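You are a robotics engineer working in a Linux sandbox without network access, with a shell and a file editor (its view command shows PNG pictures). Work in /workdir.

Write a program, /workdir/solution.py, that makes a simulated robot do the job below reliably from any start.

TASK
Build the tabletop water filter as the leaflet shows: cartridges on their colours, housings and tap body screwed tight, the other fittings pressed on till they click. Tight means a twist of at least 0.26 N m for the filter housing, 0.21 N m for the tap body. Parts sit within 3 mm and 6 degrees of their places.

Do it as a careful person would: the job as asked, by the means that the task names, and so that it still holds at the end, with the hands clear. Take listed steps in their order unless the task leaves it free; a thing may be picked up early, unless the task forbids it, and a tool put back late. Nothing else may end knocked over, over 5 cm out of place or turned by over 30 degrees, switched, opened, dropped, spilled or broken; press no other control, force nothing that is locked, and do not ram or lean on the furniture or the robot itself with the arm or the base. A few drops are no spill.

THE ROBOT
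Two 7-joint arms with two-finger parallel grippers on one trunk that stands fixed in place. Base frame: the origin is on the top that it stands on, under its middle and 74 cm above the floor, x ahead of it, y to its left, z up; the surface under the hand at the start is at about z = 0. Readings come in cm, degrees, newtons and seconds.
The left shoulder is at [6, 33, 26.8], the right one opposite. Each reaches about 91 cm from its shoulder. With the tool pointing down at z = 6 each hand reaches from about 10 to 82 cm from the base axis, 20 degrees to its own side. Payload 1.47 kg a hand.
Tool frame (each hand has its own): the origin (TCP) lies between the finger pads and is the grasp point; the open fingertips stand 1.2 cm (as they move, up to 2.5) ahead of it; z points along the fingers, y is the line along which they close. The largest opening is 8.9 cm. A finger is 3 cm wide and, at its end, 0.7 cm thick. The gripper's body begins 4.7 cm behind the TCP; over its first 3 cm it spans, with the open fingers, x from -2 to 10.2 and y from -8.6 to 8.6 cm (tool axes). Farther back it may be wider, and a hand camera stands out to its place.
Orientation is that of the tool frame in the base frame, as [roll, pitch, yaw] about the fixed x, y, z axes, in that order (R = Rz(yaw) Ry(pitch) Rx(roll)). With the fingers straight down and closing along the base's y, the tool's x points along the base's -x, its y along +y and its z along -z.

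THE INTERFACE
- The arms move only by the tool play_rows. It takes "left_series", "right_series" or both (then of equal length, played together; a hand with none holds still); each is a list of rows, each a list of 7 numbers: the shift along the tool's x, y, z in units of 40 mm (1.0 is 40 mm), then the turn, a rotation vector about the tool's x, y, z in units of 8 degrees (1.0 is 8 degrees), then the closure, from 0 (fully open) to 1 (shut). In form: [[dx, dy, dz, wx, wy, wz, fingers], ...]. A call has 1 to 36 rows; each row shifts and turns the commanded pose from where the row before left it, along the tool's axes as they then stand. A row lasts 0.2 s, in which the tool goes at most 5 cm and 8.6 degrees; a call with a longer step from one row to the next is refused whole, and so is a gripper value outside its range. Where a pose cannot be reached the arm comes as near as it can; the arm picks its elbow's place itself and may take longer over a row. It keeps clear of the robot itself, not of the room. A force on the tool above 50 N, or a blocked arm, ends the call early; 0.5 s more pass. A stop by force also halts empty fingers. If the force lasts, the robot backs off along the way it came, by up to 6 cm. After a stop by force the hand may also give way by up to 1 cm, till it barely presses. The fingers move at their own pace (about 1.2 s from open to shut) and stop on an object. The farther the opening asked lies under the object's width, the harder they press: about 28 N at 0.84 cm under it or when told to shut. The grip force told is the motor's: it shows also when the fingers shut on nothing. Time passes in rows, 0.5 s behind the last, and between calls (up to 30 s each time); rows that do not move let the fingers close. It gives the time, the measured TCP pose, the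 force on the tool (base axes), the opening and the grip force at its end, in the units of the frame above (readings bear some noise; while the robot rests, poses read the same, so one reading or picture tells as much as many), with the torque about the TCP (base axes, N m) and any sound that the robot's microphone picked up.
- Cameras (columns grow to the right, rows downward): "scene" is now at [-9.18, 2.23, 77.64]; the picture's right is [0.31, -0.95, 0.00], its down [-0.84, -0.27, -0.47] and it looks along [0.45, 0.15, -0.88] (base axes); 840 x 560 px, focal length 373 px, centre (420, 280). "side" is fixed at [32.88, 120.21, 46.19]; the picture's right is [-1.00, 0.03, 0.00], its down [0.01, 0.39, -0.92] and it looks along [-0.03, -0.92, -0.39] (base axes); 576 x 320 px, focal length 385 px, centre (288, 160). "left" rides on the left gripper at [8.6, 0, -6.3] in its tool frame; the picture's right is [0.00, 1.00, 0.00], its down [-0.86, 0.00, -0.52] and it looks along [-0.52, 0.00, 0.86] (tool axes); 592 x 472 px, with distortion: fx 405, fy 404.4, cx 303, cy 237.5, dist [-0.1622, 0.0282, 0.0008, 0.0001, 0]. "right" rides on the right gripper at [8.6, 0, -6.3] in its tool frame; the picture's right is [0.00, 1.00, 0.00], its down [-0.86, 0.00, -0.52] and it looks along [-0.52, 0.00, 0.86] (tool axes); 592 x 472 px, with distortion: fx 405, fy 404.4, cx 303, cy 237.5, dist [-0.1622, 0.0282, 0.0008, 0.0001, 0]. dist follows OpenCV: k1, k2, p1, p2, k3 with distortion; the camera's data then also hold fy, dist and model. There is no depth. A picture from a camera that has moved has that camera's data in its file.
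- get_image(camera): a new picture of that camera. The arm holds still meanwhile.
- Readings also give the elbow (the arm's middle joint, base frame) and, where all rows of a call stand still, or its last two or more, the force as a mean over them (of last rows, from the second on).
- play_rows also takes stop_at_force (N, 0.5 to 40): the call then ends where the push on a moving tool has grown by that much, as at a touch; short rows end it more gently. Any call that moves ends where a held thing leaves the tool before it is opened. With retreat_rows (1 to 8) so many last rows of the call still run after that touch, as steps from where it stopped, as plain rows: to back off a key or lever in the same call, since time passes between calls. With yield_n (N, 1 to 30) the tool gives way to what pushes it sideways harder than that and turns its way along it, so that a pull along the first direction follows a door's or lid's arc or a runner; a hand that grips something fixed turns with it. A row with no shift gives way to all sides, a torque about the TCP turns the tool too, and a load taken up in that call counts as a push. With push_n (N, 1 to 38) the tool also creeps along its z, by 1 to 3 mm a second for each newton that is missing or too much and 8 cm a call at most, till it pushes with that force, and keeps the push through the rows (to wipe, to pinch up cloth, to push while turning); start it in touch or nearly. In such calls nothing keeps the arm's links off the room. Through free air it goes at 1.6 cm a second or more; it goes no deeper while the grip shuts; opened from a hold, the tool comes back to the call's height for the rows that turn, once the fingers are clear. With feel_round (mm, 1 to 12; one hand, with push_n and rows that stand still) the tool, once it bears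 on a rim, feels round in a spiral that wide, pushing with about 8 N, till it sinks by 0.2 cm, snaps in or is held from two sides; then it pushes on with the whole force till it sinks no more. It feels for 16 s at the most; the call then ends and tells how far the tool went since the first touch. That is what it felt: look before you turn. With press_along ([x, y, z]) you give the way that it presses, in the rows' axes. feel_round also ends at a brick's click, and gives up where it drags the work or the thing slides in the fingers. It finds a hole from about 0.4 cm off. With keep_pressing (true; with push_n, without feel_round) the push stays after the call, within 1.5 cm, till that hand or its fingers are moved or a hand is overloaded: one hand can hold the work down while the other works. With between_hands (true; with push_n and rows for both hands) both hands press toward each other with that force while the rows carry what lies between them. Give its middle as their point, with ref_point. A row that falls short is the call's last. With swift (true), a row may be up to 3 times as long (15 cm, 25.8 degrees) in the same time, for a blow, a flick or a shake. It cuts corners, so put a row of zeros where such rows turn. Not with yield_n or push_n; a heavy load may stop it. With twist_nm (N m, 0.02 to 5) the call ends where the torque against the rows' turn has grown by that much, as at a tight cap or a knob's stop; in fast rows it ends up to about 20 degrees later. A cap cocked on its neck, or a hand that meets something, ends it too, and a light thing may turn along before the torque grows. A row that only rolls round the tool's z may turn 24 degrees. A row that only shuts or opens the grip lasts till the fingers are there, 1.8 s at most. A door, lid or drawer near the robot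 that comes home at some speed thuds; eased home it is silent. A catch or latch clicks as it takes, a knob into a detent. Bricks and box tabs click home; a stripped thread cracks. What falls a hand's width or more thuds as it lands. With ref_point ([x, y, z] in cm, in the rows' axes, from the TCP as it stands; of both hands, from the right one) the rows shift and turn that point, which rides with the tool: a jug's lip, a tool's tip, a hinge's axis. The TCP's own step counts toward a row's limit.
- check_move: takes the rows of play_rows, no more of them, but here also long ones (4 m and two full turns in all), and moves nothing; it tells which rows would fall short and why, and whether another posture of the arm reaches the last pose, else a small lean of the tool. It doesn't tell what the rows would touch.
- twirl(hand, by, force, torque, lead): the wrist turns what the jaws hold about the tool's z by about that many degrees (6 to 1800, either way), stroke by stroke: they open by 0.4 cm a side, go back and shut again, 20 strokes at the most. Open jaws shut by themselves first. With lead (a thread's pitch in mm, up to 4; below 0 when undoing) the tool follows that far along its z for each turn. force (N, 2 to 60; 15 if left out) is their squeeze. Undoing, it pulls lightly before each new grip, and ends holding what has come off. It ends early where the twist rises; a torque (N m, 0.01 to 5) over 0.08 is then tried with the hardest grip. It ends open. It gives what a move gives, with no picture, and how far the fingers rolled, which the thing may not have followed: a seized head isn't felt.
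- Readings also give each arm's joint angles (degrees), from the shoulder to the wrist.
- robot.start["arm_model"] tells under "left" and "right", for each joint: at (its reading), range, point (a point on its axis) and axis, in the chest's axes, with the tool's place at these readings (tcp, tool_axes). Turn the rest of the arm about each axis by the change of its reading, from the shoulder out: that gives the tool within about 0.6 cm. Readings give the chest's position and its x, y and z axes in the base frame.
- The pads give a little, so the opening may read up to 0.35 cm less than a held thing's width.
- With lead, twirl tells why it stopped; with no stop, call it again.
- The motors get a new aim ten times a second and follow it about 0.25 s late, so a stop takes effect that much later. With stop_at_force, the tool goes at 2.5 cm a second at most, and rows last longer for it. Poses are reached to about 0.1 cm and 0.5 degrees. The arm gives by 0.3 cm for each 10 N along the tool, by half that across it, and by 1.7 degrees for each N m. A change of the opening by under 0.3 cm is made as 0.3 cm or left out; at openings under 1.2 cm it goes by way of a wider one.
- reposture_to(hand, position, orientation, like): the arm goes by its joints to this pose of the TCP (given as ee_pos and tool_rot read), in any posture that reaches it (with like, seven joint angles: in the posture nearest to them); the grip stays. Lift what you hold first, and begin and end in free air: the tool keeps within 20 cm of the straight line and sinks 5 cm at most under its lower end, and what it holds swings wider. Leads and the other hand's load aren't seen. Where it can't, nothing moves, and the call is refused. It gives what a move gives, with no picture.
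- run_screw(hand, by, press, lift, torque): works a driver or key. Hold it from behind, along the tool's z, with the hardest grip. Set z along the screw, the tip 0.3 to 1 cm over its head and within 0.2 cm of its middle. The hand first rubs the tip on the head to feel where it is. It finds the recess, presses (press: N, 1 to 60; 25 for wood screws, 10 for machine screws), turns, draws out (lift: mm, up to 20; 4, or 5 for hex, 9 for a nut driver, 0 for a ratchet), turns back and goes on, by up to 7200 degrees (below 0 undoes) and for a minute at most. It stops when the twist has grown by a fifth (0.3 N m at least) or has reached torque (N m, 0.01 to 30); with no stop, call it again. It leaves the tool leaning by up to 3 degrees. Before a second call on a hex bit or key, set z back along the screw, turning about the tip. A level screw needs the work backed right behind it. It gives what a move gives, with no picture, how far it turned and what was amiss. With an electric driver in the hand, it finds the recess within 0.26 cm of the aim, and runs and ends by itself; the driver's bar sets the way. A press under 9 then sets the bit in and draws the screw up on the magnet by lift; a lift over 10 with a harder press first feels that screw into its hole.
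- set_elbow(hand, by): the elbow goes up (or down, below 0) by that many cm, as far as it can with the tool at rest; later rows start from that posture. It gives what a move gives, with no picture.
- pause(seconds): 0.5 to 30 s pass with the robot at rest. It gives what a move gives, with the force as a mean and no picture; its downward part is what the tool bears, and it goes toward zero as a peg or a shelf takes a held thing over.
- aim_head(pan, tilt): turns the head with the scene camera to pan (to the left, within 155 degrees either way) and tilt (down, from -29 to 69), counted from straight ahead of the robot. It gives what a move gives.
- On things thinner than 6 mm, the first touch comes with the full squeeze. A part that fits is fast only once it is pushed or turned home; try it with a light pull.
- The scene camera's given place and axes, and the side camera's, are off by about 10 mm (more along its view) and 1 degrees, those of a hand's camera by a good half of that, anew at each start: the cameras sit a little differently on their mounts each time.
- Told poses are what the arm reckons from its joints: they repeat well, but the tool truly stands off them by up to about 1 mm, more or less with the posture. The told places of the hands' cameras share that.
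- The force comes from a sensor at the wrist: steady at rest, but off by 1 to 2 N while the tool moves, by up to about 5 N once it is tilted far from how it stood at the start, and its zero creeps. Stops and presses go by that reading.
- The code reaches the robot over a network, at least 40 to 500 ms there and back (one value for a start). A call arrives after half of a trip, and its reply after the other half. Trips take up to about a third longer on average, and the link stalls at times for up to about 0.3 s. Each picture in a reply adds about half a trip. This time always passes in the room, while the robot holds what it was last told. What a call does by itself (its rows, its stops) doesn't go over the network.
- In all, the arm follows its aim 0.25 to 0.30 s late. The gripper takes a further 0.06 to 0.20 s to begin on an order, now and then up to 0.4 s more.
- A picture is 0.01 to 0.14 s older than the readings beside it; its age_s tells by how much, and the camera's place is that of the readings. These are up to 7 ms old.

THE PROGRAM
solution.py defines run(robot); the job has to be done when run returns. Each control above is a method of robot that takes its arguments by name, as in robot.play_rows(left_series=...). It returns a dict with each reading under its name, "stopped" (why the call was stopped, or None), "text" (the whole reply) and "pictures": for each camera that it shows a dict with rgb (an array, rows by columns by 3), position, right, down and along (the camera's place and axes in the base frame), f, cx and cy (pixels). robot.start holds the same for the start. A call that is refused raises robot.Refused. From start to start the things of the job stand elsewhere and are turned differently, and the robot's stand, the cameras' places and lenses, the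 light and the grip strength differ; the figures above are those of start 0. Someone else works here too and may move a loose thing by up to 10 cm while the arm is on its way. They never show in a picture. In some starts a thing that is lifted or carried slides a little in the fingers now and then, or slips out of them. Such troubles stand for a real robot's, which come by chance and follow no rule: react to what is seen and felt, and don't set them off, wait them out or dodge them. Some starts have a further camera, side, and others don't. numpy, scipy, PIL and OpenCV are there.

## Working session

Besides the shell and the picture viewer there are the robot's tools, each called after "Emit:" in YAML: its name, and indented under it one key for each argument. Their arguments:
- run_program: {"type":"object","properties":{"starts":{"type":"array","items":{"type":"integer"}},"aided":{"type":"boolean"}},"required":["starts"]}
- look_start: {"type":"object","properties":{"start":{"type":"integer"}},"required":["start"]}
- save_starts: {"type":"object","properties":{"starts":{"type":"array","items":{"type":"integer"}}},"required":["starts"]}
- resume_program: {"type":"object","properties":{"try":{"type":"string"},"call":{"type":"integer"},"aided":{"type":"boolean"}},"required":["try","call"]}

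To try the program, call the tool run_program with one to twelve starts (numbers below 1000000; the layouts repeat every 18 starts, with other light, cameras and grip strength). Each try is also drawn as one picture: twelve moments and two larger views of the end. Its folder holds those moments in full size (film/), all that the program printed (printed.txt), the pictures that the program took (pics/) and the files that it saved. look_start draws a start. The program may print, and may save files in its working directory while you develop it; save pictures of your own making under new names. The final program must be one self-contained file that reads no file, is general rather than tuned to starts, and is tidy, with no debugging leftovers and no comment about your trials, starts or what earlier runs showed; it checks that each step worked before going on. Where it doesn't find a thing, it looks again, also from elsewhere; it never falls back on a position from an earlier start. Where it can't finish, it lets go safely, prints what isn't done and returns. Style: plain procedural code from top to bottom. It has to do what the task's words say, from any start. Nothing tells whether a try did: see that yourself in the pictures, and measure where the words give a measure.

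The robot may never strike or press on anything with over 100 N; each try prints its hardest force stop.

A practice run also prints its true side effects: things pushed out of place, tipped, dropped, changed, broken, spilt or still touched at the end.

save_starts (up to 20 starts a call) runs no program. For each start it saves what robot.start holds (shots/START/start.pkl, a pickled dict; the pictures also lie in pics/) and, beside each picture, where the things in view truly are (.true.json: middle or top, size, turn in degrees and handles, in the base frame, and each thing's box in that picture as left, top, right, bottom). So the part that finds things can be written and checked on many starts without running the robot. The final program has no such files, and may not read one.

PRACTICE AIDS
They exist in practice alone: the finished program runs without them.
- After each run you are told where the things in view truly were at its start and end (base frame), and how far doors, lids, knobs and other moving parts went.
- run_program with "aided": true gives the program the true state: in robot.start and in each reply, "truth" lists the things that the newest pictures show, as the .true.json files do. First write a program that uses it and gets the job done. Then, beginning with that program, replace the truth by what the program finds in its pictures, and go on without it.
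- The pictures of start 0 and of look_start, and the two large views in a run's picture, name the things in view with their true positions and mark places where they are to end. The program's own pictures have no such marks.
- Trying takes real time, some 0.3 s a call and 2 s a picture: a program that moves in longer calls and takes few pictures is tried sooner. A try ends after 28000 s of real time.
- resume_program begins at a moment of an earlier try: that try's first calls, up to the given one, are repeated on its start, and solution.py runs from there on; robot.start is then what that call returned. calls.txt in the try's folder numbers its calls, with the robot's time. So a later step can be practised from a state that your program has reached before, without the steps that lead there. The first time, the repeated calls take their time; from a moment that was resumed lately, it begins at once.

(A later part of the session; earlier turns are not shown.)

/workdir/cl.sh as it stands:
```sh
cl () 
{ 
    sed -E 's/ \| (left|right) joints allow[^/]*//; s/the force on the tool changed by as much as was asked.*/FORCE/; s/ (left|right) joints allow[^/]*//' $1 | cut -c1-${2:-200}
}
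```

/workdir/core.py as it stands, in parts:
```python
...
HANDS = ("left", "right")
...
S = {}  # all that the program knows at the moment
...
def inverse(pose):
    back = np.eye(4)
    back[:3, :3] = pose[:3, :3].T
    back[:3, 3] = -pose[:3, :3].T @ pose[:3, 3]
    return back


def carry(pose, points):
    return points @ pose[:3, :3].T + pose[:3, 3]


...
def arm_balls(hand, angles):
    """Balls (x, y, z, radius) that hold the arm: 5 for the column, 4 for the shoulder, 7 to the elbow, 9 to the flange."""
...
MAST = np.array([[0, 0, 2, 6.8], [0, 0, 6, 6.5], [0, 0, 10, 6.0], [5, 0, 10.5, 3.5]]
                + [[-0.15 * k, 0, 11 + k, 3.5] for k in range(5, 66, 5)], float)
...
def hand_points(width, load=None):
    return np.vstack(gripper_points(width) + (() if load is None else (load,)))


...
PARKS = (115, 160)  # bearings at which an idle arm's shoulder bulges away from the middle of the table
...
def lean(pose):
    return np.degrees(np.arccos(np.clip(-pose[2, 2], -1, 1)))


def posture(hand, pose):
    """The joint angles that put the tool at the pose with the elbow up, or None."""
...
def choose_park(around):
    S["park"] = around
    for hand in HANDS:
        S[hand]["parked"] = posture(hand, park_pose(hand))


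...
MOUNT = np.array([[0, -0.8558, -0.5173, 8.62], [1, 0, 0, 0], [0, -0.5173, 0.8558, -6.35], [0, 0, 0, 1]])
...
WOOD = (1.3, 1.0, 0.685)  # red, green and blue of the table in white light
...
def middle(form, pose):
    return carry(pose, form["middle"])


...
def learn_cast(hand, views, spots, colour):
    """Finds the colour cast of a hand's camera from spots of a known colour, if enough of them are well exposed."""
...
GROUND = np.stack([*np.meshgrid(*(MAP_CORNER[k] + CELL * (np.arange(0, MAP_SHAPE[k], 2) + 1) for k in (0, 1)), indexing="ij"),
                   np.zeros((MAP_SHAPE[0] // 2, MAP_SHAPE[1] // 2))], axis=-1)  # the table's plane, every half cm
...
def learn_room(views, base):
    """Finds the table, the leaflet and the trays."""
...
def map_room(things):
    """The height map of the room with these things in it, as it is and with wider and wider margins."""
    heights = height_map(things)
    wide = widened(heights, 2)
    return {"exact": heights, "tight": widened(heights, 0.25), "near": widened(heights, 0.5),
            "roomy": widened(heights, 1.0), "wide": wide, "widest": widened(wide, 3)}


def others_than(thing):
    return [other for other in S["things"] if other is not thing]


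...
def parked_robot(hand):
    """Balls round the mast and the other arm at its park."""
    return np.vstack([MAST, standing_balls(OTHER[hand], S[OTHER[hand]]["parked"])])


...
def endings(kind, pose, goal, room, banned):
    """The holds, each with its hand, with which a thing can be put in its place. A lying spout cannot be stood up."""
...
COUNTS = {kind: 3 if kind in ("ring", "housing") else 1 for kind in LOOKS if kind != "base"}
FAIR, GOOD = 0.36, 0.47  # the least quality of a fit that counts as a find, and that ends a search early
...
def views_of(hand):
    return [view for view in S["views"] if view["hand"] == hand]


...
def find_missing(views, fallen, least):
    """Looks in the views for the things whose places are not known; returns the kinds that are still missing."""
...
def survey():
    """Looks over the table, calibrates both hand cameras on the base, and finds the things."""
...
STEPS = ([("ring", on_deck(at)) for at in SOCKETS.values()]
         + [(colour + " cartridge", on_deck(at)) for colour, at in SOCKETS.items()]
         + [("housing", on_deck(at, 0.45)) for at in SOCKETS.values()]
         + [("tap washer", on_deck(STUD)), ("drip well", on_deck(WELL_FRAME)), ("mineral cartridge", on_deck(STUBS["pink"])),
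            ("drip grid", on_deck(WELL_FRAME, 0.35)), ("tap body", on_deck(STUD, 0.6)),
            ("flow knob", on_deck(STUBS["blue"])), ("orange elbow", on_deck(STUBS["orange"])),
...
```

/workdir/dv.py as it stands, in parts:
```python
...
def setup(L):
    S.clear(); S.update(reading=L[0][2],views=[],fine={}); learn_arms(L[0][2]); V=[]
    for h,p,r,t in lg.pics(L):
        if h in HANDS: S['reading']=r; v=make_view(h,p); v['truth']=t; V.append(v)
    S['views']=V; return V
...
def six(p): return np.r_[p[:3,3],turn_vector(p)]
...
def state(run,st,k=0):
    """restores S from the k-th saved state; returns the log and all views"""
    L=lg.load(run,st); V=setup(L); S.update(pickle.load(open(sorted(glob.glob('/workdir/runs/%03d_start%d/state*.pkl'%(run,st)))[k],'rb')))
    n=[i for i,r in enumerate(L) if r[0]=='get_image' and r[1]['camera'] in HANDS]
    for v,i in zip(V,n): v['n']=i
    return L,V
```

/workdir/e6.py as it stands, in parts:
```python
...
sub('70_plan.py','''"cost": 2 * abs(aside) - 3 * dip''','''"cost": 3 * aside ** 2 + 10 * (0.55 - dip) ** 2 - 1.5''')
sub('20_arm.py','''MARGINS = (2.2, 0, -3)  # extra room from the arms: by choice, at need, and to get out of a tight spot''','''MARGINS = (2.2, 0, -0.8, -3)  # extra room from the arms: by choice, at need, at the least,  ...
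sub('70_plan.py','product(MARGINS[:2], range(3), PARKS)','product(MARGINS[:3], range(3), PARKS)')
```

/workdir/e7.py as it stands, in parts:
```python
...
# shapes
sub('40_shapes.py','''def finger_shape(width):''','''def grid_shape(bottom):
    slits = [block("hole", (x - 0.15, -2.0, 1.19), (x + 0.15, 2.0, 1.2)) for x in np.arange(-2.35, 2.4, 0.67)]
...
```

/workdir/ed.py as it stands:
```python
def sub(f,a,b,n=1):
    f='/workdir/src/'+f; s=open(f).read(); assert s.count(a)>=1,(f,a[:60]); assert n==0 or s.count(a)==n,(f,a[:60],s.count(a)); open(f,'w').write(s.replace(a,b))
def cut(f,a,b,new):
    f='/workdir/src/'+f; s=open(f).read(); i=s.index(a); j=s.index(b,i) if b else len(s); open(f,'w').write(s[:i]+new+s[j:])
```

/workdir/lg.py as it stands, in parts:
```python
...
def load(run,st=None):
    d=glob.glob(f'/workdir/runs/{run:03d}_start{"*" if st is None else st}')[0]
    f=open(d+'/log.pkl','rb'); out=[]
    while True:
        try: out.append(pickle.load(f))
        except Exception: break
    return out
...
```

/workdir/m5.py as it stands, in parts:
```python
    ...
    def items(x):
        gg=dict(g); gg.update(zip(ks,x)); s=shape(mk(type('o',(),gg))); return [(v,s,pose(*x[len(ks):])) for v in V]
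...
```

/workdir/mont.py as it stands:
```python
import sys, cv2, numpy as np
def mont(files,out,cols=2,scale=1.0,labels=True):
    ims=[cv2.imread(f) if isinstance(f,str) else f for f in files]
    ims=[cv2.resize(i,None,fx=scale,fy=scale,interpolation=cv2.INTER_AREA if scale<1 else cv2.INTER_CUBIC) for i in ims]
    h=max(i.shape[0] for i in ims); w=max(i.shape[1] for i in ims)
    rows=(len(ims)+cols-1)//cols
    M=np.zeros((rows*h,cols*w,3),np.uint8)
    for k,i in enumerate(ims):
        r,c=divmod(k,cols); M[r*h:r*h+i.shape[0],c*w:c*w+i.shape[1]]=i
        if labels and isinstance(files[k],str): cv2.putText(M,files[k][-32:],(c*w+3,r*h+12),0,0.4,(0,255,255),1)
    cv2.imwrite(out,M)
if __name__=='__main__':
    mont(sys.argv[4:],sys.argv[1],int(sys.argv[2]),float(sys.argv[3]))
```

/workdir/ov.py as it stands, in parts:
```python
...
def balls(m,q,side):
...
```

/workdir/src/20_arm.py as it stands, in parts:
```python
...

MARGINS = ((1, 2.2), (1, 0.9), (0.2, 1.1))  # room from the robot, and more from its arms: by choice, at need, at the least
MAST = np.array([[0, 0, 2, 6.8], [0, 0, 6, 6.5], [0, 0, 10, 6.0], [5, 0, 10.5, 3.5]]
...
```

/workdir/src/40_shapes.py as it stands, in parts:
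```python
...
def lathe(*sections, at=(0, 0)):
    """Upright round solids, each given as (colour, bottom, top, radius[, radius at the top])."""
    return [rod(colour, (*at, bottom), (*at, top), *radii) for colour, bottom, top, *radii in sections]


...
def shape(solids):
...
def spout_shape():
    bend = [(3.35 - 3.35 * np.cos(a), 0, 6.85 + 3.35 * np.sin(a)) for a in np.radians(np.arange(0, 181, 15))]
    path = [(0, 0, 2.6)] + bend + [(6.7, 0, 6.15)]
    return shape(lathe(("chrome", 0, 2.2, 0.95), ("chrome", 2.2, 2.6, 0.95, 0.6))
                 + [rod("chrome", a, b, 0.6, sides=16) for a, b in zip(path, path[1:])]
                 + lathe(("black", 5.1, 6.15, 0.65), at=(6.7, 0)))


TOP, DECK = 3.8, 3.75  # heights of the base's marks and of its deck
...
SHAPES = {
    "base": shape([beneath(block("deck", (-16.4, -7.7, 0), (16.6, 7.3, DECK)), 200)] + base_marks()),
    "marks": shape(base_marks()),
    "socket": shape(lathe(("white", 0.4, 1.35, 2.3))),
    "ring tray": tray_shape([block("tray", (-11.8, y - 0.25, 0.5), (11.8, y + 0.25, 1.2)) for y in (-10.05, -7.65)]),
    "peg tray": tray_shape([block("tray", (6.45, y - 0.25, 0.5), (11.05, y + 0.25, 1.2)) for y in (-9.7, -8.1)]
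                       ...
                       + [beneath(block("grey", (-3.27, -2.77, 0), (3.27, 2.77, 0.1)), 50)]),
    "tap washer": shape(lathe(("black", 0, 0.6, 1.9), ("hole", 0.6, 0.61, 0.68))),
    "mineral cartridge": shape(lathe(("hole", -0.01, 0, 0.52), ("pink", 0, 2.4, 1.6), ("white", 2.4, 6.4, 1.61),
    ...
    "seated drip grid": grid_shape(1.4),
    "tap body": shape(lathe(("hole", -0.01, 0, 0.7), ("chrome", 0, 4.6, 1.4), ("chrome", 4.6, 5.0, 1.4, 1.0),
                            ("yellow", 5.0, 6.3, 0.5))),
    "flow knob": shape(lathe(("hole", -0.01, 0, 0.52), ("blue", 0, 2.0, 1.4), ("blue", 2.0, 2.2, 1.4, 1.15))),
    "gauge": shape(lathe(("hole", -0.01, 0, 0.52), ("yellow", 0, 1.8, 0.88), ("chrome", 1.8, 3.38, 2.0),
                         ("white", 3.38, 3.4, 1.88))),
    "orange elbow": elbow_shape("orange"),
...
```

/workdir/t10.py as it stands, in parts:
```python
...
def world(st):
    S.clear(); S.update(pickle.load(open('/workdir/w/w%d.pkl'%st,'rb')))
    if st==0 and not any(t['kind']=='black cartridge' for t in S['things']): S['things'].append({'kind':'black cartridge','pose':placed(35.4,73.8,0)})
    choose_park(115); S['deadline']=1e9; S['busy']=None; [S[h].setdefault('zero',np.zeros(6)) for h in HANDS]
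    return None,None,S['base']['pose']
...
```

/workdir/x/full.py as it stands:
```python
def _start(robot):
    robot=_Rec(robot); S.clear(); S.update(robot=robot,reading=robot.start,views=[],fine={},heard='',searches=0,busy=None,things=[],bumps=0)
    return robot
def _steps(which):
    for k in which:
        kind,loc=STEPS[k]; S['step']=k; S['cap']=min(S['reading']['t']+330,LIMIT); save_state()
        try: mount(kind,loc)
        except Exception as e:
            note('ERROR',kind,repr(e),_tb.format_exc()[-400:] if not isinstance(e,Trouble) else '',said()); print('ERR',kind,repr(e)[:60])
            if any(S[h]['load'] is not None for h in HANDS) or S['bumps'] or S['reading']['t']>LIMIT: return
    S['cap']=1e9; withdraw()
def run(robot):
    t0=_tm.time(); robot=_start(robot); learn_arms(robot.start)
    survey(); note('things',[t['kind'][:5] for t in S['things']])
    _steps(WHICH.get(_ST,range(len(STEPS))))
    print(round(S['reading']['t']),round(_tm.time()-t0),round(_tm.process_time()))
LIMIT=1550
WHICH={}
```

```bash
cd /workdir && python3 - <<'E'
from ed import *
sub('40_shapes.py','''shape(lathe(("black", 0, 0.6, 1.9), ("hole", 0.6, 0.61, 0.68))),''','''shape(lathe(("black", 0, 0.46, 1.9), ("black", 0.46, 0.6, 1.9, 1.76), ("face", 0.6, 0.61, 1.76),
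                              ("bore", 0.61, 0.62, 0.66))),''')
sub('40_shapes.py','("blue", 0, 2.0, 1.4), ("blue", 2.0, 2.2, 1.4, 1.15)','("blue", 0, 1.95, 1.4), ("blue", 1.95, 2.24, 1.4, 1.12)')
sub('40_shapes.py','''("chrome", 1.8, 3.38, 2.0),
                         ("white", 3.38, 3.4, 1.88))),''','''("chrome", 1.8, 3.25, 2.0),
                         ("chrome", 3.25, 3.41, 2.0, 1.89), ("face", 3.41, 3.42, 1.89))),''')
sub('40_shapes.py','0, 6.85 + 3.35 * np.sin(a))','0, 7.0 + 3.35 * np.sin(a))')
sub('40_shapes.py','("chrome", 0, 2.2, 0.95), ("chrome", 2.2, 2.6, 0.95, 0.6)','("chrome", 0, 2.2, 0.98), ("chrome", 2.2, 2.6, 0.98, 0.6)')
sub('40_shapes.py','("chrome", 0, 4.6, 1.4), ("chrome", 4.6, 5.0, 1.4, 1.0)','("chrome", 0, 4.63, 1.4), ("chrome", 4.63, 5.0, 1.4, 1.07)')
E
python3 build.py
cat > t57.py <<'E'
# redo the survey's finding on recorded views; compare with the truth and with what was found then
from dv import *
import sys
core.note=lambda *a,**k:None
TN={'housing':'filter housing','ring':'sealing ring','gauge':'pressure gauge','flow knob':'flow restrictor'}
D=[d for d in sorted(glob.glob('runs/0*_start*')) if int(d[5:8])>=7 and glob.glob(d+'/state*.pkl') and int(d[5:8]) not in (12,13)]
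for d in D[int(sys.argv[1])::2]:
    run,st=int(d[5:8]),int(d.split('start')[1]); L,V=state(run,st,0); n0=int(sorted(glob.glob(d+'/state*.pkl'))[0][-8:-4]); V=[v for v in V if v['n']<=n0]
    if len(V)<10: continue
    old=S['things']; b=S['base']['pose']; S['things']=[S['base']]; S['views']=V; x=GROUND[...,0]; t0=time.process_time()
    for h in HANDS:
        S[h]['white']=np.ones(3,np.float32); learn_cast(h,views_of(h)[:4],GROUND[(np.abs(x-28)<22)&(np.abs(GROUND[...,1])<40)],WOOD)
        learn_cast(h,views_of(h)[:7],carry(b,np.linspace((-15,-2,TOP),(5,-2,TOP),40)),1)
    learn_room(V,b); Q={}; s0=core.search
    def sr(kind,*a,**k): r=s0(kind,*a,**k); Q[kind]=min([q for q,_ in r]+[1]); return r
    core.search=sr; miss=find_missing(V,False,FAIR); core.search=s0; line='%d missing %s'%(st,miss)
    for t in S['things'][3:]:
        c=middle(SHAPES[t['kind']],t['pose']); o=[np.linalg.norm(middle(SHAPES[u['kind']],u['pose'])-c)+np.linalg.norm(u['pose'][:3,2]-t['pose'][:3,2]) for u in old if u['kind']==t['kind']]
        if not o or min(o)>.6: line+=' | %s at %s differs %s'%(t['kind'],c.round(1),o and round(min(o),1))
    print(line,{k:round(float(q),2) for k,q in Q.items() if q<.5},'%.0fs'%(time.process_time()-t0),flush=True)
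E
(python3 t57.py 1 > /tmp/g.txt 2>&1 &) ; timeout 570 python3 t57.py 0; sleep 5; cat /tmp/g.txt
```

```text
1 missing [] {'tap body': 0.5} 9s
4 missing [] {} 7s
9 missing [] {'orange elbow': 0.5} 12s
13 missing ['red elbow', 'orange elbow', 'tap washer', 'tap body', 'drip well', 'spout'] {'housing': 0.42, 'mineral cartridge': 0.43, 'red elbow': 0.33, 'orange elbow': 0.35, 'flow knob': 0.45, 'gauge': 0.38, 'tap washer': 0.31, 'tap body': 0.27, 'drip well': 0.31} 26s
15 missing [] {'housing': 0.44} 9s
17 missing [] {'housing': 0.43} 12s
20 missing [] {'housing': 0.5, 'flow knob': 0.48, 'tap body': 0.48} 11s
22 missing [] {'tap body': 0.43} 7s
24 missing [] {'housing': 0.37, 'tap body': 0.36} 9s
26 missing [] {'housing': 0.5} 16s
41 missing [] {'housing': 0.47} 6s
44 missing [] {} 12s
18 missing [] {'housing': 0.47, 'tap body': 0.47} 14s
8 missing [] {'housing': 0.4} 9s
12 missing [] {} 8s
14 missing [] {'housing': 0.43, 'orange elbow': 0.46, 'tap body': 0.48, 'drip well': 0.5} 19s
16 missing [] {} 7s
19 missing [] {} 6s
21 missing [] {} 5s
23 missing [] {'housing': 0.39} 8s
25 missing [] {} 6s
31 missing [] | black cartridge at [57.6 47.8  4.6] differs [] {'tap body': 0.43} 8s
42 missing [] {'tap body': 0.4} 7s
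```

```bash
cd /workdir && cat > t58.py <<'E'
# the whole survey on recorded views
from dv import *
import sys
core.note=lambda *a,**k:a[0]=='calibrated' and print(a)
for a in sys.argv[1:]:
    run,st=map(int,a.split('/')); L=lg.load(run,st); V=setup(L)[:16]; S['views']=[]; it=iter(V); S.update(things=[],fine={})
    def visit(hand,pose):
        v=next(it); assert v['hand']==hand; S['views'].append(v); return [v]
    core.visit=visit; core.park=lambda h:None; survey()
    print(st,len(S['things']),[k for k,c in COUNTS.items() if sum(t['kind']==k for t in S['things'])<c],[six(S[h]['mount']@inverse(MOUNT)) for h in HANDS])
E
python3 t58.py 8/13 14/31; (python3 t10.py 0 1 2 3 4 5 6 7 8 > /tmp/g.txt 2>&1 &) ; timeout 500 python3 t10.py 9 10 11 12 13 14 15 16 17 | cut -c1-330; cat /tmp/g.txt | cut -c1-330
```

```text
('calibrated', 'right', np.float64(0.6379711220008751), np.float64(0.3592874063657109))
('calibrated', 'left', np.float64(0.6530092807828011), np.float64(0.3592874063657109))
13 22 [] [array([-0.52,  0.49,  0.31,  0.19, -0.11,  0.27]), array([-1.05, -0.73,  0.66,  0.26,  0.27,  0.42])]
('calibrated', 'right', np.float64(0.6562672895791396), np.float64(0.4209104107005189))
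('calibrated', 'left', np.float64(0.6571591556095946), np.float64(0.4209104107005189))
31 22 [] [array([ 0.39, -0.42, -0.85, -0.7 , -0.39, -0.27]), array([-0.02,  0.14, -0.05,  0.33, -0.22, -0.62])]
9 |rin l |rin l15/15 |rin r15/15 |yel l |bla l |gre l |hou l31/60 l |hou l |hou l |tap r30/30 |dri r30/30 r |min r r30/60 r[6s] |dri r |tap r30/60 r@-90 |flo r30/30@50 |ora l31/60 l |red l6/6 l21/70 r |gau l |spo r 31s
10 |rin r |rin r |rin l15/15 |yel l |bla l |gre l |hou l45/45 l |hou r41/60 r |hou l |tap r15/15 |dri l |min l30/60 l |dri r |tap r l30/60 l@-80 |flo r30/30@40 |ora r16/16 r31/60 r30/30 |red r36/36 l45/45 l15/15 |gau l15/15 |spo r 31s
11 |rin l |rin l |rin l |yel r15/15 |bla l |gre l |hou l56/35 l |hou l |hou l |tap r |dri r |min l30/60 l |dri r |tap l l30/60 l@-80 |flo l30/30@40 |ora r21/70 r |red r16/16 l31/60 l |gau r30/30 |spo r 28s
12 |rin l30/30 |rin l |rin l |yel l15/15 |bla l |gre l |hou l30/60 r |hou l |hou l |tap l |dri l |min l |dri l |tap l30/60 l@-80 |flo l30/30@50 |ora r21/70 r |red r21/70 r |gau r |spo l 24s
13 |rin l15/15 |rin l |rin l |yel l15/15 |bla l |gre l |hou l22/70 r |hou l |hou l |tap l |dri l |min l45/45 l |dri l[6s] |tap l@-80 |flo r30/30@40 |ora l14/14 l21/70 r15/15 |red FAIL |gau r15/15 |spo r 28s
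14 |rin l15/15 |rin r |rin r |yel l |bla l |gre l |hou l30/60 l |hou l |hou l |tap r |dri r |min r20/70 r |dri r |tap r45/45 r@-80 |flo r30/30@40 |ora l45/45 l |red l19/6 l31/60 l |gau l |spo r 22s
15 |rin r |rin l30/30 |rin r15/15 |yel l |bla l |gre l |hou l30/60 l |hou l |hou l |tap r15/15 |dri r30/30 r |min l31/60 l |dri r |tap r20/70 r@-90 |flo r30/30@50 |ora l4/4 l45/45 l |red l4/4 l45/45 l |gau l15/15 |spo r 33s
16 |rin l15/15 |rin l15/15 |rin r15/15 |yel r |bla r |gre l |hou l30/60 l |hou l |hou l |tap r15/15 |dri r15/15 |min l20/20 r30/60 r[6s] |dri r |tap r20/20 l31/60 l@-80 |flo l30/30@50 |ora l21/21 l31/60 l |red r14/14 l31/60 l |gau l15/15 |spo r 35s
17 |rin r |rin l30/30 |rin r15/15 |yel r |bla l15/15 |gre l |hou l20/70 l |hou l31/60 l |hou l |tap r15/15 |dri r |min r10/0 r20/70 r[5s] |dri r |tap r46/45 r@-90 |flo r30/30@90 |ora l21/70 l |red r36/36 r21/70 r[5s] |gau l |spo r 32s
0 |rin l |rin l |rin l |yel l |bla l |gre l |hou l31/60 l |hou l55/35 l |hou l |tap l |dri l |min l45/45 l |dri l |tap l10/0 l45/45 l@-70 |flo r30/30@40 |ora r45/45 r |red r16/16 r31/60 l30/30 |gau l |spo l 27s
1 |rin r15/15 |rin r15/15 |rin r15/15 |yel r |bla r |gre r |hou l30/60 l |hou l |hou l |tap r |dri r15/15 |min r45/45 r |dri r |tap r@-80 |flo r30/30@50 |ora r31/60 r |red l34/34 l31/60 l[5s] |gau r |spo r 23s
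2 |rin r |rin l |rin l |yel l |bla l |gre l |hou l20/70 l |hou l |hou l |tap r |dri r |min l46/45 l |dri r |tap r@-90 |flo r30/30@40 |ora r9/16 r21/70 r |red r4/4 r45/45 r |gau r15/15 |spo r 26s
3 |rin r |rin r |rin r |yel l |bla l |gre r |hou l20/70 l |hou l |hou r |tap r |dri r15/15 |min r46/45 r |dri r15/15 |tap r30/60 l@-80 |flo r30/30@40 |ora r4/4 r45/45 l |red r4/4 r31/60 r |gau l30/30 |spo r 26s
4 |rin r15/15 |rin r15/15 |rin r15/15 |yel l |bla l |gre l |hou l22/70 l |hou l |hou l |tap r |dri r |min r20/20 r30/60 r[5s] |dri r |tap r@-100 |flo l30/30@50 |ora l4/4 l31/60 l |red l26/26 l45/45 l |gau r15/15 |spo r 29s
5 |rin l30/30 |rin r15/15 |rin r |yel l |bla l |gre l |hou l30/60 l |hou l |hou l |tap r15/15 |dri r |min r30/60 r |dri r15/15 |tap r r20/70 r@-90 |flo r30/30@40 |ora r36/36 r31/60 r |red r4/4 r31/60 r |gau l15/15 |spo r 30s
6 |rin l30/30 |rin r |rin r15/15 |yel r |bla l |gre l |hou l30/60 l |hou l |hou l |tap r15/15 |dri r |min r45/45 r |dri r |tap r@-90 |flo l30/30@40 |ora r34/34 r21/70 r |red l19/6 l31/60 l |gau l |spo r 28s
7 |rin l15/15 |rin l15/15 |rin l15/15 |yel l |bla l |gre l |hou l30/60 l |hou l |hou l |tap l15/15 |dri l15/15 |min r46/45 r |dri r[5s] |tap r l20/70 l@-80 |flo r30/30@40 |ora r4/4 r31/60 r[5s] |red l16/16 l21/70 r |gau r15/15 |spo r 32s
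8 |rin l |rin l |rin r |yel r |bla l |gre l |hou l l30/60 l |hou l |hou l |tap r |dri r |min r22/20! r30/60 r[6s] |dri r |tap r10/0 r20/70 r@-100 |flo r30/30@80 |ora r21/21 l21/70 l[5s] |red r45/45 r |gau l |spo r 33s
```

```bash
cd /workdir && cat t41.py; cat > t59.py <<'E'
from t10 import *
L,V,b=world(13)
for kind,loc in STEPS[:16]:
    t=[t for t in S['things'] if t['kind']==kind and not t.get('done')][0]; t['done']=True; t['pose']=b@loc
t=[t for t in S['things'] if t['kind']=='red elbow'][0]; room=map_room(others_than(t)); goal=b@STEPS[16][1]; print(goal[:3,3],six(b))
for m in ((1,.9),(.2,1.1),(.2,.5),(.2,0),(.2,-.8),(-.3,1.6),(-.8,2.1)):
  for pk in PARKS:
    S['margin']=m; choose_park(pk); E=endings('red elbow',t['pose'],goal,room,[]); print(m,pk,len(E))
    for e in E[:2]:
        h=e['hand']; T=e['goal']@e['grasp']; J=posture(h,T); P=hand_points(e['width']); pose,balls=arm_balls(h,J); S['margin']=(0,0); o=np.vstack([parked_robot(h),balls[:12]]); S['margin']=m
        d=np.linalg.norm(carry(pose,P)[:,None]-o[:,:3],axis=2)-o[:,3]; j=np.argsort(d.min(0))[:3]
        d2=np.linalg.norm(balls[9:,None,:3]-o[:-12,:3],axis=2)-balls[9:,3:]-o[:-12,3]; i2,j2=np.unravel_index(d2.argmin(),d2.shape)
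        print('   ',h,'lean %.0f'%lean(T),[(int(k-len(MAST)),round(float(d[:,k].min()),1),P[d[:,k].argmin()].round(1).tolist()) for k in j],'ball',i2+9,j2-len(MAST),d2.min().round(1))
E
python3 t59.py
```

```text
from t10 import *
st=int(sys.argv[1]); kind=sys.argv[2]
_,_,b=world(st)
for k,loc in STEPS:
    if k==kind: break
    t=[t for t in S['things'] if t['kind']==k and not t.get('done')][0]; t['pose']=b@loc; t['done']=True
t=[t for t in S['things'] if t['kind']==kind][0]; room=map_room(others_than(t)); pose=t['pose']
print('base',b[:3,3],bearing(b[:3,0]),'leaflet front',MAP_CORNER[0]+CELL*np.argmax(S['furniture'][:,cells(pose[:3,3])[1]][300:]>0)+75)
for S['margin'] in (2.2,0):
  for around in PARKS:
    choose_park(around); S['deadline']=1e9
    ends=endings(kind,pose,b@loc,room); print(S['margin'],around,'ends',[(e['hand'][0],round(lean(e['grasp']))) for e in ends])
    for name,holds in (('side',grasps(kind, FROM_ASIDE + FROM_BELOW) + end_grasps(kind)),('stand',standing_grasps(kind,FROM_ASIDE))):
        W=list(islice(ways_to_take(kind,pose,holds,room,[]),8)); print(' ',name,[(w['hand'][0],round(lean(pose@w['grasp'])),round(bearing((pose@w['grasp'])[:3,2])),round(w['cost'])) for w in W])
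t0=time.process_time()
try: w=plan(t,b@loc,[]); print(w['hand'],lean(pose@w['grasp']),w['final'],w['goal'][:3,3],time.process_time()-t0)
except Trouble as e: print(e,time.process_time()-t0)
[17.68 27.82  3.69] [ 31.73  24.13  -0.02   0.01  -0.18 -31.53]
(1, 0.9) 115 0
(1, 0.9) 160 0
(0.2, 1.1) 115 0
(0.2, 1.1) 160 0
(0.2, 0.5) 115 0
(0.2, 0.5) 160 1
    right lean 0 [(2, 0.9, [0.9, 6.6, -4.7]), (3, 1.9, [1.3, 4.8, -9.5]), (4, 2.3, [1.5, 4.2, -12.0])] ball 24 4 2.0
(0.2, 0) 115 0
(0.2, 0) 160 1
    right lean 0 [(2, 0.9, [0.9, 6.6, -4.7]), (3, 1.9, [1.3, 4.8, -9.5]), (4, 2.3, [1.5, 4.2, -12.0])] ball 24 4 2.0
(0.2, -0.8) 115 0
(0.2, -0.8) 160 1
    right lean 0 [(2, 0.9, [0.9, 6.6, -4.7]), (3, 1.9, [1.3, 4.8, -9.5]), (4, 2.3, [1.5, 4.2, -12.0])] ball 24 4 2.0
(-0.3, 1.6) 115 1
    right lean 30 [(2, -0.7, [0.9, -6.6, -4.7]), (0, 0.7, [-0.9, -6.6, -4.7]), (3, 1.3, [0.9, -6.6, -4.7])] ball 24 4 2.9
(-0.3, 1.6) 160 3
    right lean 15 [(2, -0.4, [0.9, 6.6, -4.7]), (0, 1.4, [0.9, 6.6, -4.7]), (3, 1.4, [0.9, 6.6, -4.7])] ball 24 4 2.4
    right lean 15 [(2, -0.3, [0.9, 6.6, -4.7]), (3, 1.0, [0.9, 6.6, -4.7]), (0, 1.9, [0.9, 6.6, -4.7])] ball 24 4 2.4
(-0.8, 2.1) 115 4
    right lean 30 [(2, -0.7, [0.9, -6.6, -4.7]), (0, 0.7, [-0.9, -6.6, -4.7]), (3, 1.3, [0.9, -6.6, -4.7])] ball 24 4 2.9
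    right lean 30 [(2, -0.7, [0.9, -6.6, -4.7]), (3, 0.8, [0.9, -6.6, -4.7]), (0, 1.2, [-0.9, -6.6, -4.7])] ball 24 4 2.8
(-0.8, 2.1) 160 7
    right lean 15 [(2, -0.4, [0.9, 6.6, -4.7]), (0, 1.4, [0.9, 6.6, -4.7]), (3, 1.4, [0.9, 6.6, -4.7])] ball 24 4 2.4
    right lean 15 [(2, -0.3, [0.9, 6.6, -4.7]), (3, 1.0, [0.9, 6.6, -4.7]), (0, 1.9, [0.9, 6.6, -4.7])] ball 24 4 2.4
```

```bash
cd /workdir && python3 - <<'E'
from ed import *
sub('20_arm.py','MARGINS = ((1, 2.2), (1, 0.9), (0.2, 1.1))  # room from the robot, and more from its arms: by choice, at need, at the least','MARGINS = ((1, 2.2), (1, 0.9), (0.2, 0.4), (-0.4, 0.6))  # room from the robot, and more from its arms; the roomiest first')
s=open('x/full.py').read()
s=s.replace("    _steps(WHICH","    S['things']+=[{'kind':STEPS[k][0],'pose':S['base']['pose']@STEPS[k][1],'mounted':True} for k in GHOST.get(_ST,[])]\n    _steps(WHICH").replace("WHICH={}","GHOST={37:[6,7,8],49:[6,7,8]}\nWHICH={37:[9,10,12,13,18],49:[15,16,17,14]}")
open('x/full.py','w').write(s)
E
python3 build.py && python3 t10.py 13 | cut -c1-330; timeout 400 python3 t22.py 13 2>&1 | tail -8 | cut -c1-300; python3 build.py x/full.py; python3 -m pyflakes solution.py 2>&1 | head
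```

```text
13 |rin l15/15 |rin l |rin l |yel l15/15 |bla l |gre l |hou l22/70 r |hou l |hou l |tap l |dri l |min l45/45 l |dri l[6s] |tap l@-80 |flo r30/30@40 |ora l14/14 l21/70 r15/15 |red r4/4 r21/70 r[5s] |gau r15/15 |spo r 31s
13  rin22 rin19 rin20 yel20 bla20 gre17 hou58 hou33 hou54 tap17 dri22 min40 dri18 tap16 flo37 ora87 red65 gau27 spo20 total 622 calls 282 swings 66
python3.13: No module named pyflakes
```

Emit:
run_program:
  starts: [37,49]
  aided: true

```text
start 37: the program ran to its end; ended at 346 s after 167 calls; force stops 0; side effects: none; picture: runs/015_start37/film.png
truly, at the start (base frame, cm): filter base middle [29.3, -8.2, 3.1], turned 106.0 degrees; sealing ring middle [26.4, 33.6, 1.4], turned -90.0 degrees; yellow cartridge middle [13.1, 6.8, 4.6], turned -21.0 degrees; sealing ring middle [26.4, 25.0, 1.4], turned -90.0 degrees; black cartridge middle [50.9, 4.5, 4.6], turned 15.0 degrees; sealing ring middle [26.4, 16.4, 1.4], turned -90.0 degrees; green cartridge middle [37.3, 20.2, 5.1], turned -3.0 degrees; tap washer middle [26.7, -51.1, 1.5], turned -90.0 degrees; drip well middle [11.7, -52.8, 0.9], turned 134.0 degrees; drip grid middle [35.0, -41.8, 1.8], turned -90.0 degrees; filter housing middle [49.9, 40.0, 2.8], turned 125.0 degrees; filter housing middle [43.6, 25.0, 5.6], turned -90.0 degrees; filter housing middle [43.6, 16.4, 5.6], turned -90.0 degrees; red elbow middle [12.5, -20.3, 0.8], turned -57.0 degrees; orange elbow middle [45.3, -23.5, 0.8], turned 160.0 degrees; pressure gauge middle [38.0, -32.8, 2.2], turned -18.0 degrees
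truly, at the end (base frame, cm): filter base middle [29.3, -8.2, 3.1], turned 106.0 degrees; sealing ring middle [26.4, 33.6, 1.4], turned -90.0 degrees; yellow cartridge middle [13.1, 6.8, 4.6], turned -21.0 degrees; sealing ring middle [26.4, 25.0, 1.4], turned -90.0 degrees; black cartridge middle [50.9, 4.5, 4.6], turned 15.0 degrees; sealing ring middle [26.4, 16.4, 1.4], turned -90.0 degrees; green cartridge middle [37.3, 20.2, 5.1], turned -3.0 degrees; tap washer middle [31.7, -1.8, 4.0], turned -4.0 degrees; drip well middle [29.7, 4.6, 4.6], turned 106.0 degrees; drip grid middle [29.8, 4.6, 5.4], turned 106.0 degrees; filter housing middle [49.9, 40.0, 2.8], turned 125.0 degrees; filter housing middle [43.6, 25.0, 5.6], turned -90.0 degrees; filter housing middle [43.6, 16.4, 5.6], turned -90.0 degrees; red elbow middle [12.5, -20.3, 0.8], turned -57.0 degrees; orange elbow middle [45.3, -23.5, 0.8], turned 160.0 degrees; pressure gauge middle [37.9, -32.8, 2.2], turned -18.0 degrees
346 610 23

start 49: the program ran to its end; ended at 292 s after 143 calls; force stops 0; side effects: none; picture: runs/015_start49/film.png
truly, at the start (base frame, cm): filter base middle [31.7, 23.9, 3.1], turned -32.0 degrees; sealing ring middle [26.4, 63.6, 1.4], turned -90.0 degrees; yellow cartridge middle [37.1, 45.8, 5.1], turned 86.0 degrees; sealing ring middle [26.4, 55.0, 1.4], turned -90.0 degrees; black cartridge middle [57.6, 47.8, 4.6], turned 4.0 degrees; sealing ring middle [26.4, 46.4, 1.4], turned -90.0 degrees; green cartridge middle [34.0, 56.1, 5.1], turned 103.0 degrees; tap washer middle [25.8, -25.1, 1.5], turned -91.0 degrees; drip well middle [34.1, -25.2, 1.4], turned -91.0 degrees; drip grid middle [34.2, -15.9, 1.8], turned -91.0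 degrees; filter housing middle [12.5, 64.8, 2.8], turned -108.0 degrees; filter housing middle [43.6, 55.0, 5.6], turned -90.0 degrees; filter housing middle [43.6, 46.4, 5.6], turned -90.0 degrees; red elbow middle [46.2, 0.8, 0.8], turned 75.0 degrees; orange elbow middle [20.7, -14.4, 0.8], turned -27.0 degrees; pressure gauge middle [38.1, 2.8, 1.7], turned -38.0 degrees
truly, at the end (base frame, cm): filter base middle [31.7, 23.9, 3.1], turned -31.0 degrees; sealing ring middle [26.4, 63.6, 1.4], turned -90.0 degrees; yellow cartridge middle [37.1, 45.8, 5.1], turned 86.0 degrees; sealing ring middle [26.4, 55.0, 1.4], turned -90.0 degrees; black cartridge middle [57.6, 47.8, 4.6], turned 4.0 degrees; sealing ring middle [26.4, 46.4, 1.4], turned -90.0 degrees; green cartridge middle [34.0, 56.1, 5.1], turned 103.0 degrees; tap washer middle [25.8, -25.1, 1.5], turned -91.0 degrees; drip well middle [34.1, -25.2, 1.4], turned -91.0 degrees; drip grid middle [34.2, -15.9, 1.8], turned -91.0 degrees; filter housing middle [12.5, 64.8, 2.8], turned -108.0 degrees; filter housing middle [43.6, 55.0, 5.6], turned -90.0 degrees; filter housing middle [43.6, 46.4, 5.6], turned -90.0 degrees; red elbow middle [17.4, 27.4, 5.4], turned -32.0 degrees; orange elbow middle [21.3, 25.0, 5.4], turned -31.0 degrees; pressure gauge middle [38.1, 2.8, 1.7], turned -38.0 degrees
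ERR gauge Halt('the left arm has met something')
291 467 23
```

```bash
cd /workdir; cp -r src src_c11; ls; wc -l src/*.py; . ./cl.sh; cl runs/015_start37/notes.txt 170 | grep -E '^[0-9]' | head -80
```

```text
__pycache__
build.py
c6.pkl
cal1.pkl
cal1.py
cl.sh
core.py
dev.py
dv.py
e1.py
e2.py
e3.py
e4.py
e5.py
e6.py
e7.py
e8.py
e9.py
ed.py
fake.py
kin0.py
lg.py
lib0.py
m1.pkl
m1.py
m10.py
m11.py
m2.pkl
m2.py
m3.py
m4.py
m5.py
m6.py
m7.py
m8.py
m9.pkl
m9.py
mkw.py
mont.py
ortho.py
ov.py
pics
runs
shots
smp_drip_grid.pkl
smp_drip_well.pkl
smp_flow_knob.pkl
smp_gauge.pkl
smp_spout.pkl
smp_tap_body.pkl
smp_tap_washer.pkl
solution.py
src
src_c10
src_c11
src_c3
src_c6
src_c7
src_c8
src_c9
start0
t1.py
t10.py
t11.py
t12.py
t13.py
t14.py
t15.py
t16.py
t17.py
t18.py
t19.py
t2.py
t20.py
t21.py
t22.py
t23.py
t24.py
t25.py
t26.py
t27.py
t28.py
t29.py
t3.py
t30.py
t31.py
t32.py
t33.py
t34.py
t35.py
t36.py
t37.py
t38.py
t39.py
t4.py
t40.py
t41.py
t42.py
t43.py
t44.py
t45.py
t46.py
t47.py
t48.py
t49.py
t5.py
t50.py
t51.py
t52.py
t53.py
t54.py
t55.py
t56.py
t57.py
t58.py
t59.py
t6.py
t7.py
t8.py
t9.py
u.py
v
vis0.py
w
wood.pkl
x
   101 src/10_head.py
   155 src/20_arm.py
   281 src/30_move.py
   148 src/40_shapes.py
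   253 src/50_see.py
   187 src/60_find.py
   126 src/65_room.py
   289 src/70_plan.py
   108 src/75_survey.py
   386 src/80_handle.py
   121 src/90_job.py
  2155 total
25 43 calibrated right 0.69 0.42
37 67 calibrated left 0.71 0.42
41 77 things [base ring  peg t housi housi housi green yello miner ring ring ring red e orang flow  gauge drip  black tap w tap b drip  spout]
41 77 PLAN tap washer right True 0 0.20 3.80 0.80 [26.7 -51.2 1.20]
44 92 see tap washer 0.62 [-0.03 0.06 0.01 0.04 0.07 -0.92]
45 95 down tap washer 0.01 [0.03 0.04 -0.01 -0.18 -0.02 -0.34] None
46 97 grip tap washer 3.72 27.1
51 103 held tap washer 0.71 [-0.07 0 0.01 0.13 0.21 0.02] | 0.71 [-0.09 0 0.04 0.38 0.03 0.71]
51 103 base base 0.60 103 [-0.04 -0.02 0 0 -0.01 0.10]
52 106 touch tap washer -0.03 [0.01 -0.01] [0.10 0 -0.10 -0.02 0 0] 
55 109 base base 0.74 148 [-0.03 0.02 -0.04 0 0 -0.05]
55 109 after tap washer 0.60 [0.02 -0.07 0.11 0.16 -0.28 -0.61] true [0.05 0.06 -0.10 0 -4.00]
55 109 PLAN drip well right True 15.0 14.8 5.60 0.80 [11.7 -52.9 0]
60 119 see drip well 0.44 [-0.03 -0.05 0.01 -0.02 -0.36 0.08]
61 122 down drip well 0.03 [0 -0.06 -0.03 0.06 0.44 0.22] None
62 124 grip drip well 5.60 27.6
67 133 held drip well 0.38 [0.05 0.03 0.04 -0.08 -0.49 0.05] | 0.39 [-0.01 0 0.14 -0.07 -1.62 -0.01]
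67 133 base base 0.67 100 [-0.01 -0.07 0.01 0 0 0.01]
68 136 touch drip well 0.08 [0.06 -0.01] [-0.20 -0.10 1.10 0.01 -0.02 0.01] 
71 139 base base 0.79 153 [-0.01 0.03 -0.02 0 0 -0.04]
71 139 after drip well 0.49 [0.04 -0.01 -0.16 0.17 0.21 0.34] true [-0.06 0.18 -0.10 0 106.0]
71 139 PLAN drip grid right True 0 0.19 1.28 0.80 [35.0 -41.8 0.50]
73 150 see drip grid 0.74 [0.03 -0.01 0.01 0.01 -0.03 0.18]
74 153 down drip grid 0.05 [-0.03 -0.01 -0.05 0.09 0.07 0.10] None
75 154 grip drip grid 1.24 28.2
78 164 held drip grid 0.54 [-0.08 -0.01 0 0.07 0.34 0.24] | 0.57 [-0.13 -0.02 0 0.13 0.84 0.24]
78 164 base base 0.70 78 [0 -0.08 -0.01 0 0 0.03]
79 168 touch drip grid 0.13 [0 -0.07] [0.10 0 1.10 -0.04 0.03 0] 
82 170 base base 0.73 73 [-0.03 0.07 -0.02 0 0 -0.03]
82 170 after drip grid 0.67 [0.12 -0.13 0.16 -0.12 -0.10 0.24] true [0.11 0.10 0.30 0 106.0]
82 170 PLAN tap body right True 0 0.18 2.80 0.80 [44.0 -39.9 0.51]
84 176 see tap body 0.53 [-0.03 0.04 0 -0.02 0.01 -2.61]
85 180 down tap body -0.01 [0.02 -0.02 0.01 0.02 0 -0.08] None
86 181 grip tap body 2.76 27.4
88 185 held tap body 0.50 [-0.06 -0.01 -0.04 0.15 0.20 -0.11] | 0.50 [-0.07 -0.01 -0.04 0.26 0.30 0.20]
88 185 base base 0.72 125 [0.04 0.09 0.05 0 0 0.05]
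89 188 touch tap body 0.75 [-0.02 0.02] [0.30 0.30 -1.40 0.09 -0.06 -0.02] 
90 190 stroke tap body 50.3 50.3 0.02 [0.01 -0.02 -0.02] [-1.70 0.10 4.30 0 0.03 0.01] False
93 196 stroke tap body 90.0 140.3 0.06 [-0.05 0.15 -0.04] [-2.70 -0.50 5.40 0.02 0.05 0.01] False
96 202 stroke tap body 90.1 230.4 0.09 [-0.09 0.17 -0.03] [-1.70 -0.10 5.40 -0.02 0.06 0] False
99 208 stroke tap body 90.0 320.4 0.15 [-0.05 0.07 -0.06] [-0.70 0.30 4.90 -0.04 0.08 0.01] False
102 213 stroke tap body 90.0 410.4 0.20 [-0.05 0.19 -0.05] [-2.50 0.10 5.70 -0.02 0.05 0.01] False
105 220 stroke tap body 90.0 500.4 0.24 [-0.07 0.20 -0.04] [0.60 0.10 4.70 -0.06 0.06 0.02] False
108 226 stroke tap body 80.0 580.4 0.31 [-0.04 0.17 -0.07] [-1.40 -0.20 7.70 -0.02 0.05 0.02] False
111 234 stroke tap body 89.9 670.3 0.35 [-0.06 0.20 -0.04] [0.30 2.20 3.50 -0.04 0.07 0.02] False
114 240 stroke tap body 79.8 750.1 0.39 [-0.05 0.14 -0.04] [-0.20 -0.60 5.00 -0.01 0.05 0.01] False
117 248 stroke tap body 89.8 839.9 0.46 [-0.05 0.14 -0.07] [-0.10 0.40 4.90 -0.03 0.03 -0.01] False
120 254 stroke tap body 79.9 919.8 0.47 [-0.06 0.22 -0.01] [-2.00 1.90 5.00 -0.03 0.07 0.01] False
123 262 stroke tap body 89.6 1009.4 0.49 [-0.08 0.21 -0.02] [0.20 0.80 4.50 -0.05 0.11 0.03] False
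126 269 stroke tap body 90.0 1099.4 0.52 [-0.06 0.15 -0.03] [-1.00 -0.90 7.50 -0.06 0.10 0] False
129 277 stroke tap body 90.1 1189.5 0.60 [-0.09 0.16 -0.08] [0.50 0.10 4.40 -0.06 0.03 -0.04] False
132 283 stroke tap body 89.5 1279.0 0.65 [-0.08 0.20 -0.05] [-0.50 -1.50 7.50 -0.06 0.07 -0.01] False
135 291 stroke tap body 90.0 1369.0 0.72 [-0.09 0.24 -0.07] [1.30 2.20 3.90 -0.10 0.08 0] False
138 298 stroke tap body 79.2 1448.2 0.80 [-0.03 0.16 -0.08] [-0.70 -2.30 7.60 -0.04 0.05 0.25] True
139 299 twist 0.24 -23.8 
140 300 twist 0.20 -24.5 
141 301 twist 0.28 -25.3 
145 305 base base 0.76 144 [-0.03 -0.02 -0.01 0 0 -0.07]
145 305 after tap body 0.61 [-0.02 0.01 -0.05 -0.08 0.11 0.83] true None
145 305 PLAN spout right True 0 0.18 1.20 0.80 [44.0 -46.3 0.50]
147 310 see spout 0.59 [-0.10 -0.06 0 0.12 -0.05 1.06]
148 314 down spout -0.01 [0.08 -0.09 0.01 -0.12 0.05 0.08] None
149 316 grip spout 1.24 28.2
152 324 held spout 0.58 [0.05 0 -0.02 -0.18 0.06 1.19] | 0.65 [0.15 0 0.35 0.04 9.54 1.03]
152 324 base base 0.78 71 [-0.01 -0.05 -0.02 0 0 0.01]
153 327 touch spout 1.25 [0.05 0.04] [-0.20 -0.60 -0.10 -0.01 0.06 -0.01] 
154 328 push 6 [0.20 0 0.10] [-0.02 -0.09 -0.30] 
156 332 felt spout 0.21 [-0.02 0.07] 
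157 333 push 11 [0.40 0.30 8.60] [0.02 -0.01 -0.02] 
158 334 push 17 [0.60 0.60 13.1] [0.01 -0.01 -0.03] 
159 335 push 17 [-0.50 -0.60 17.1] [0.01 -0.01 -0.04] 
160 336 push 22 [-0.90 0.80 18.9] [0.05 0 -0.15] snap
164 339 base base 0.77 114 [0 0 -0.03 0 0 -0.02]
164 339 after spout 0.57 [-0.02 -0.02 0.04 0.13 -0.03 0.68] true None
```

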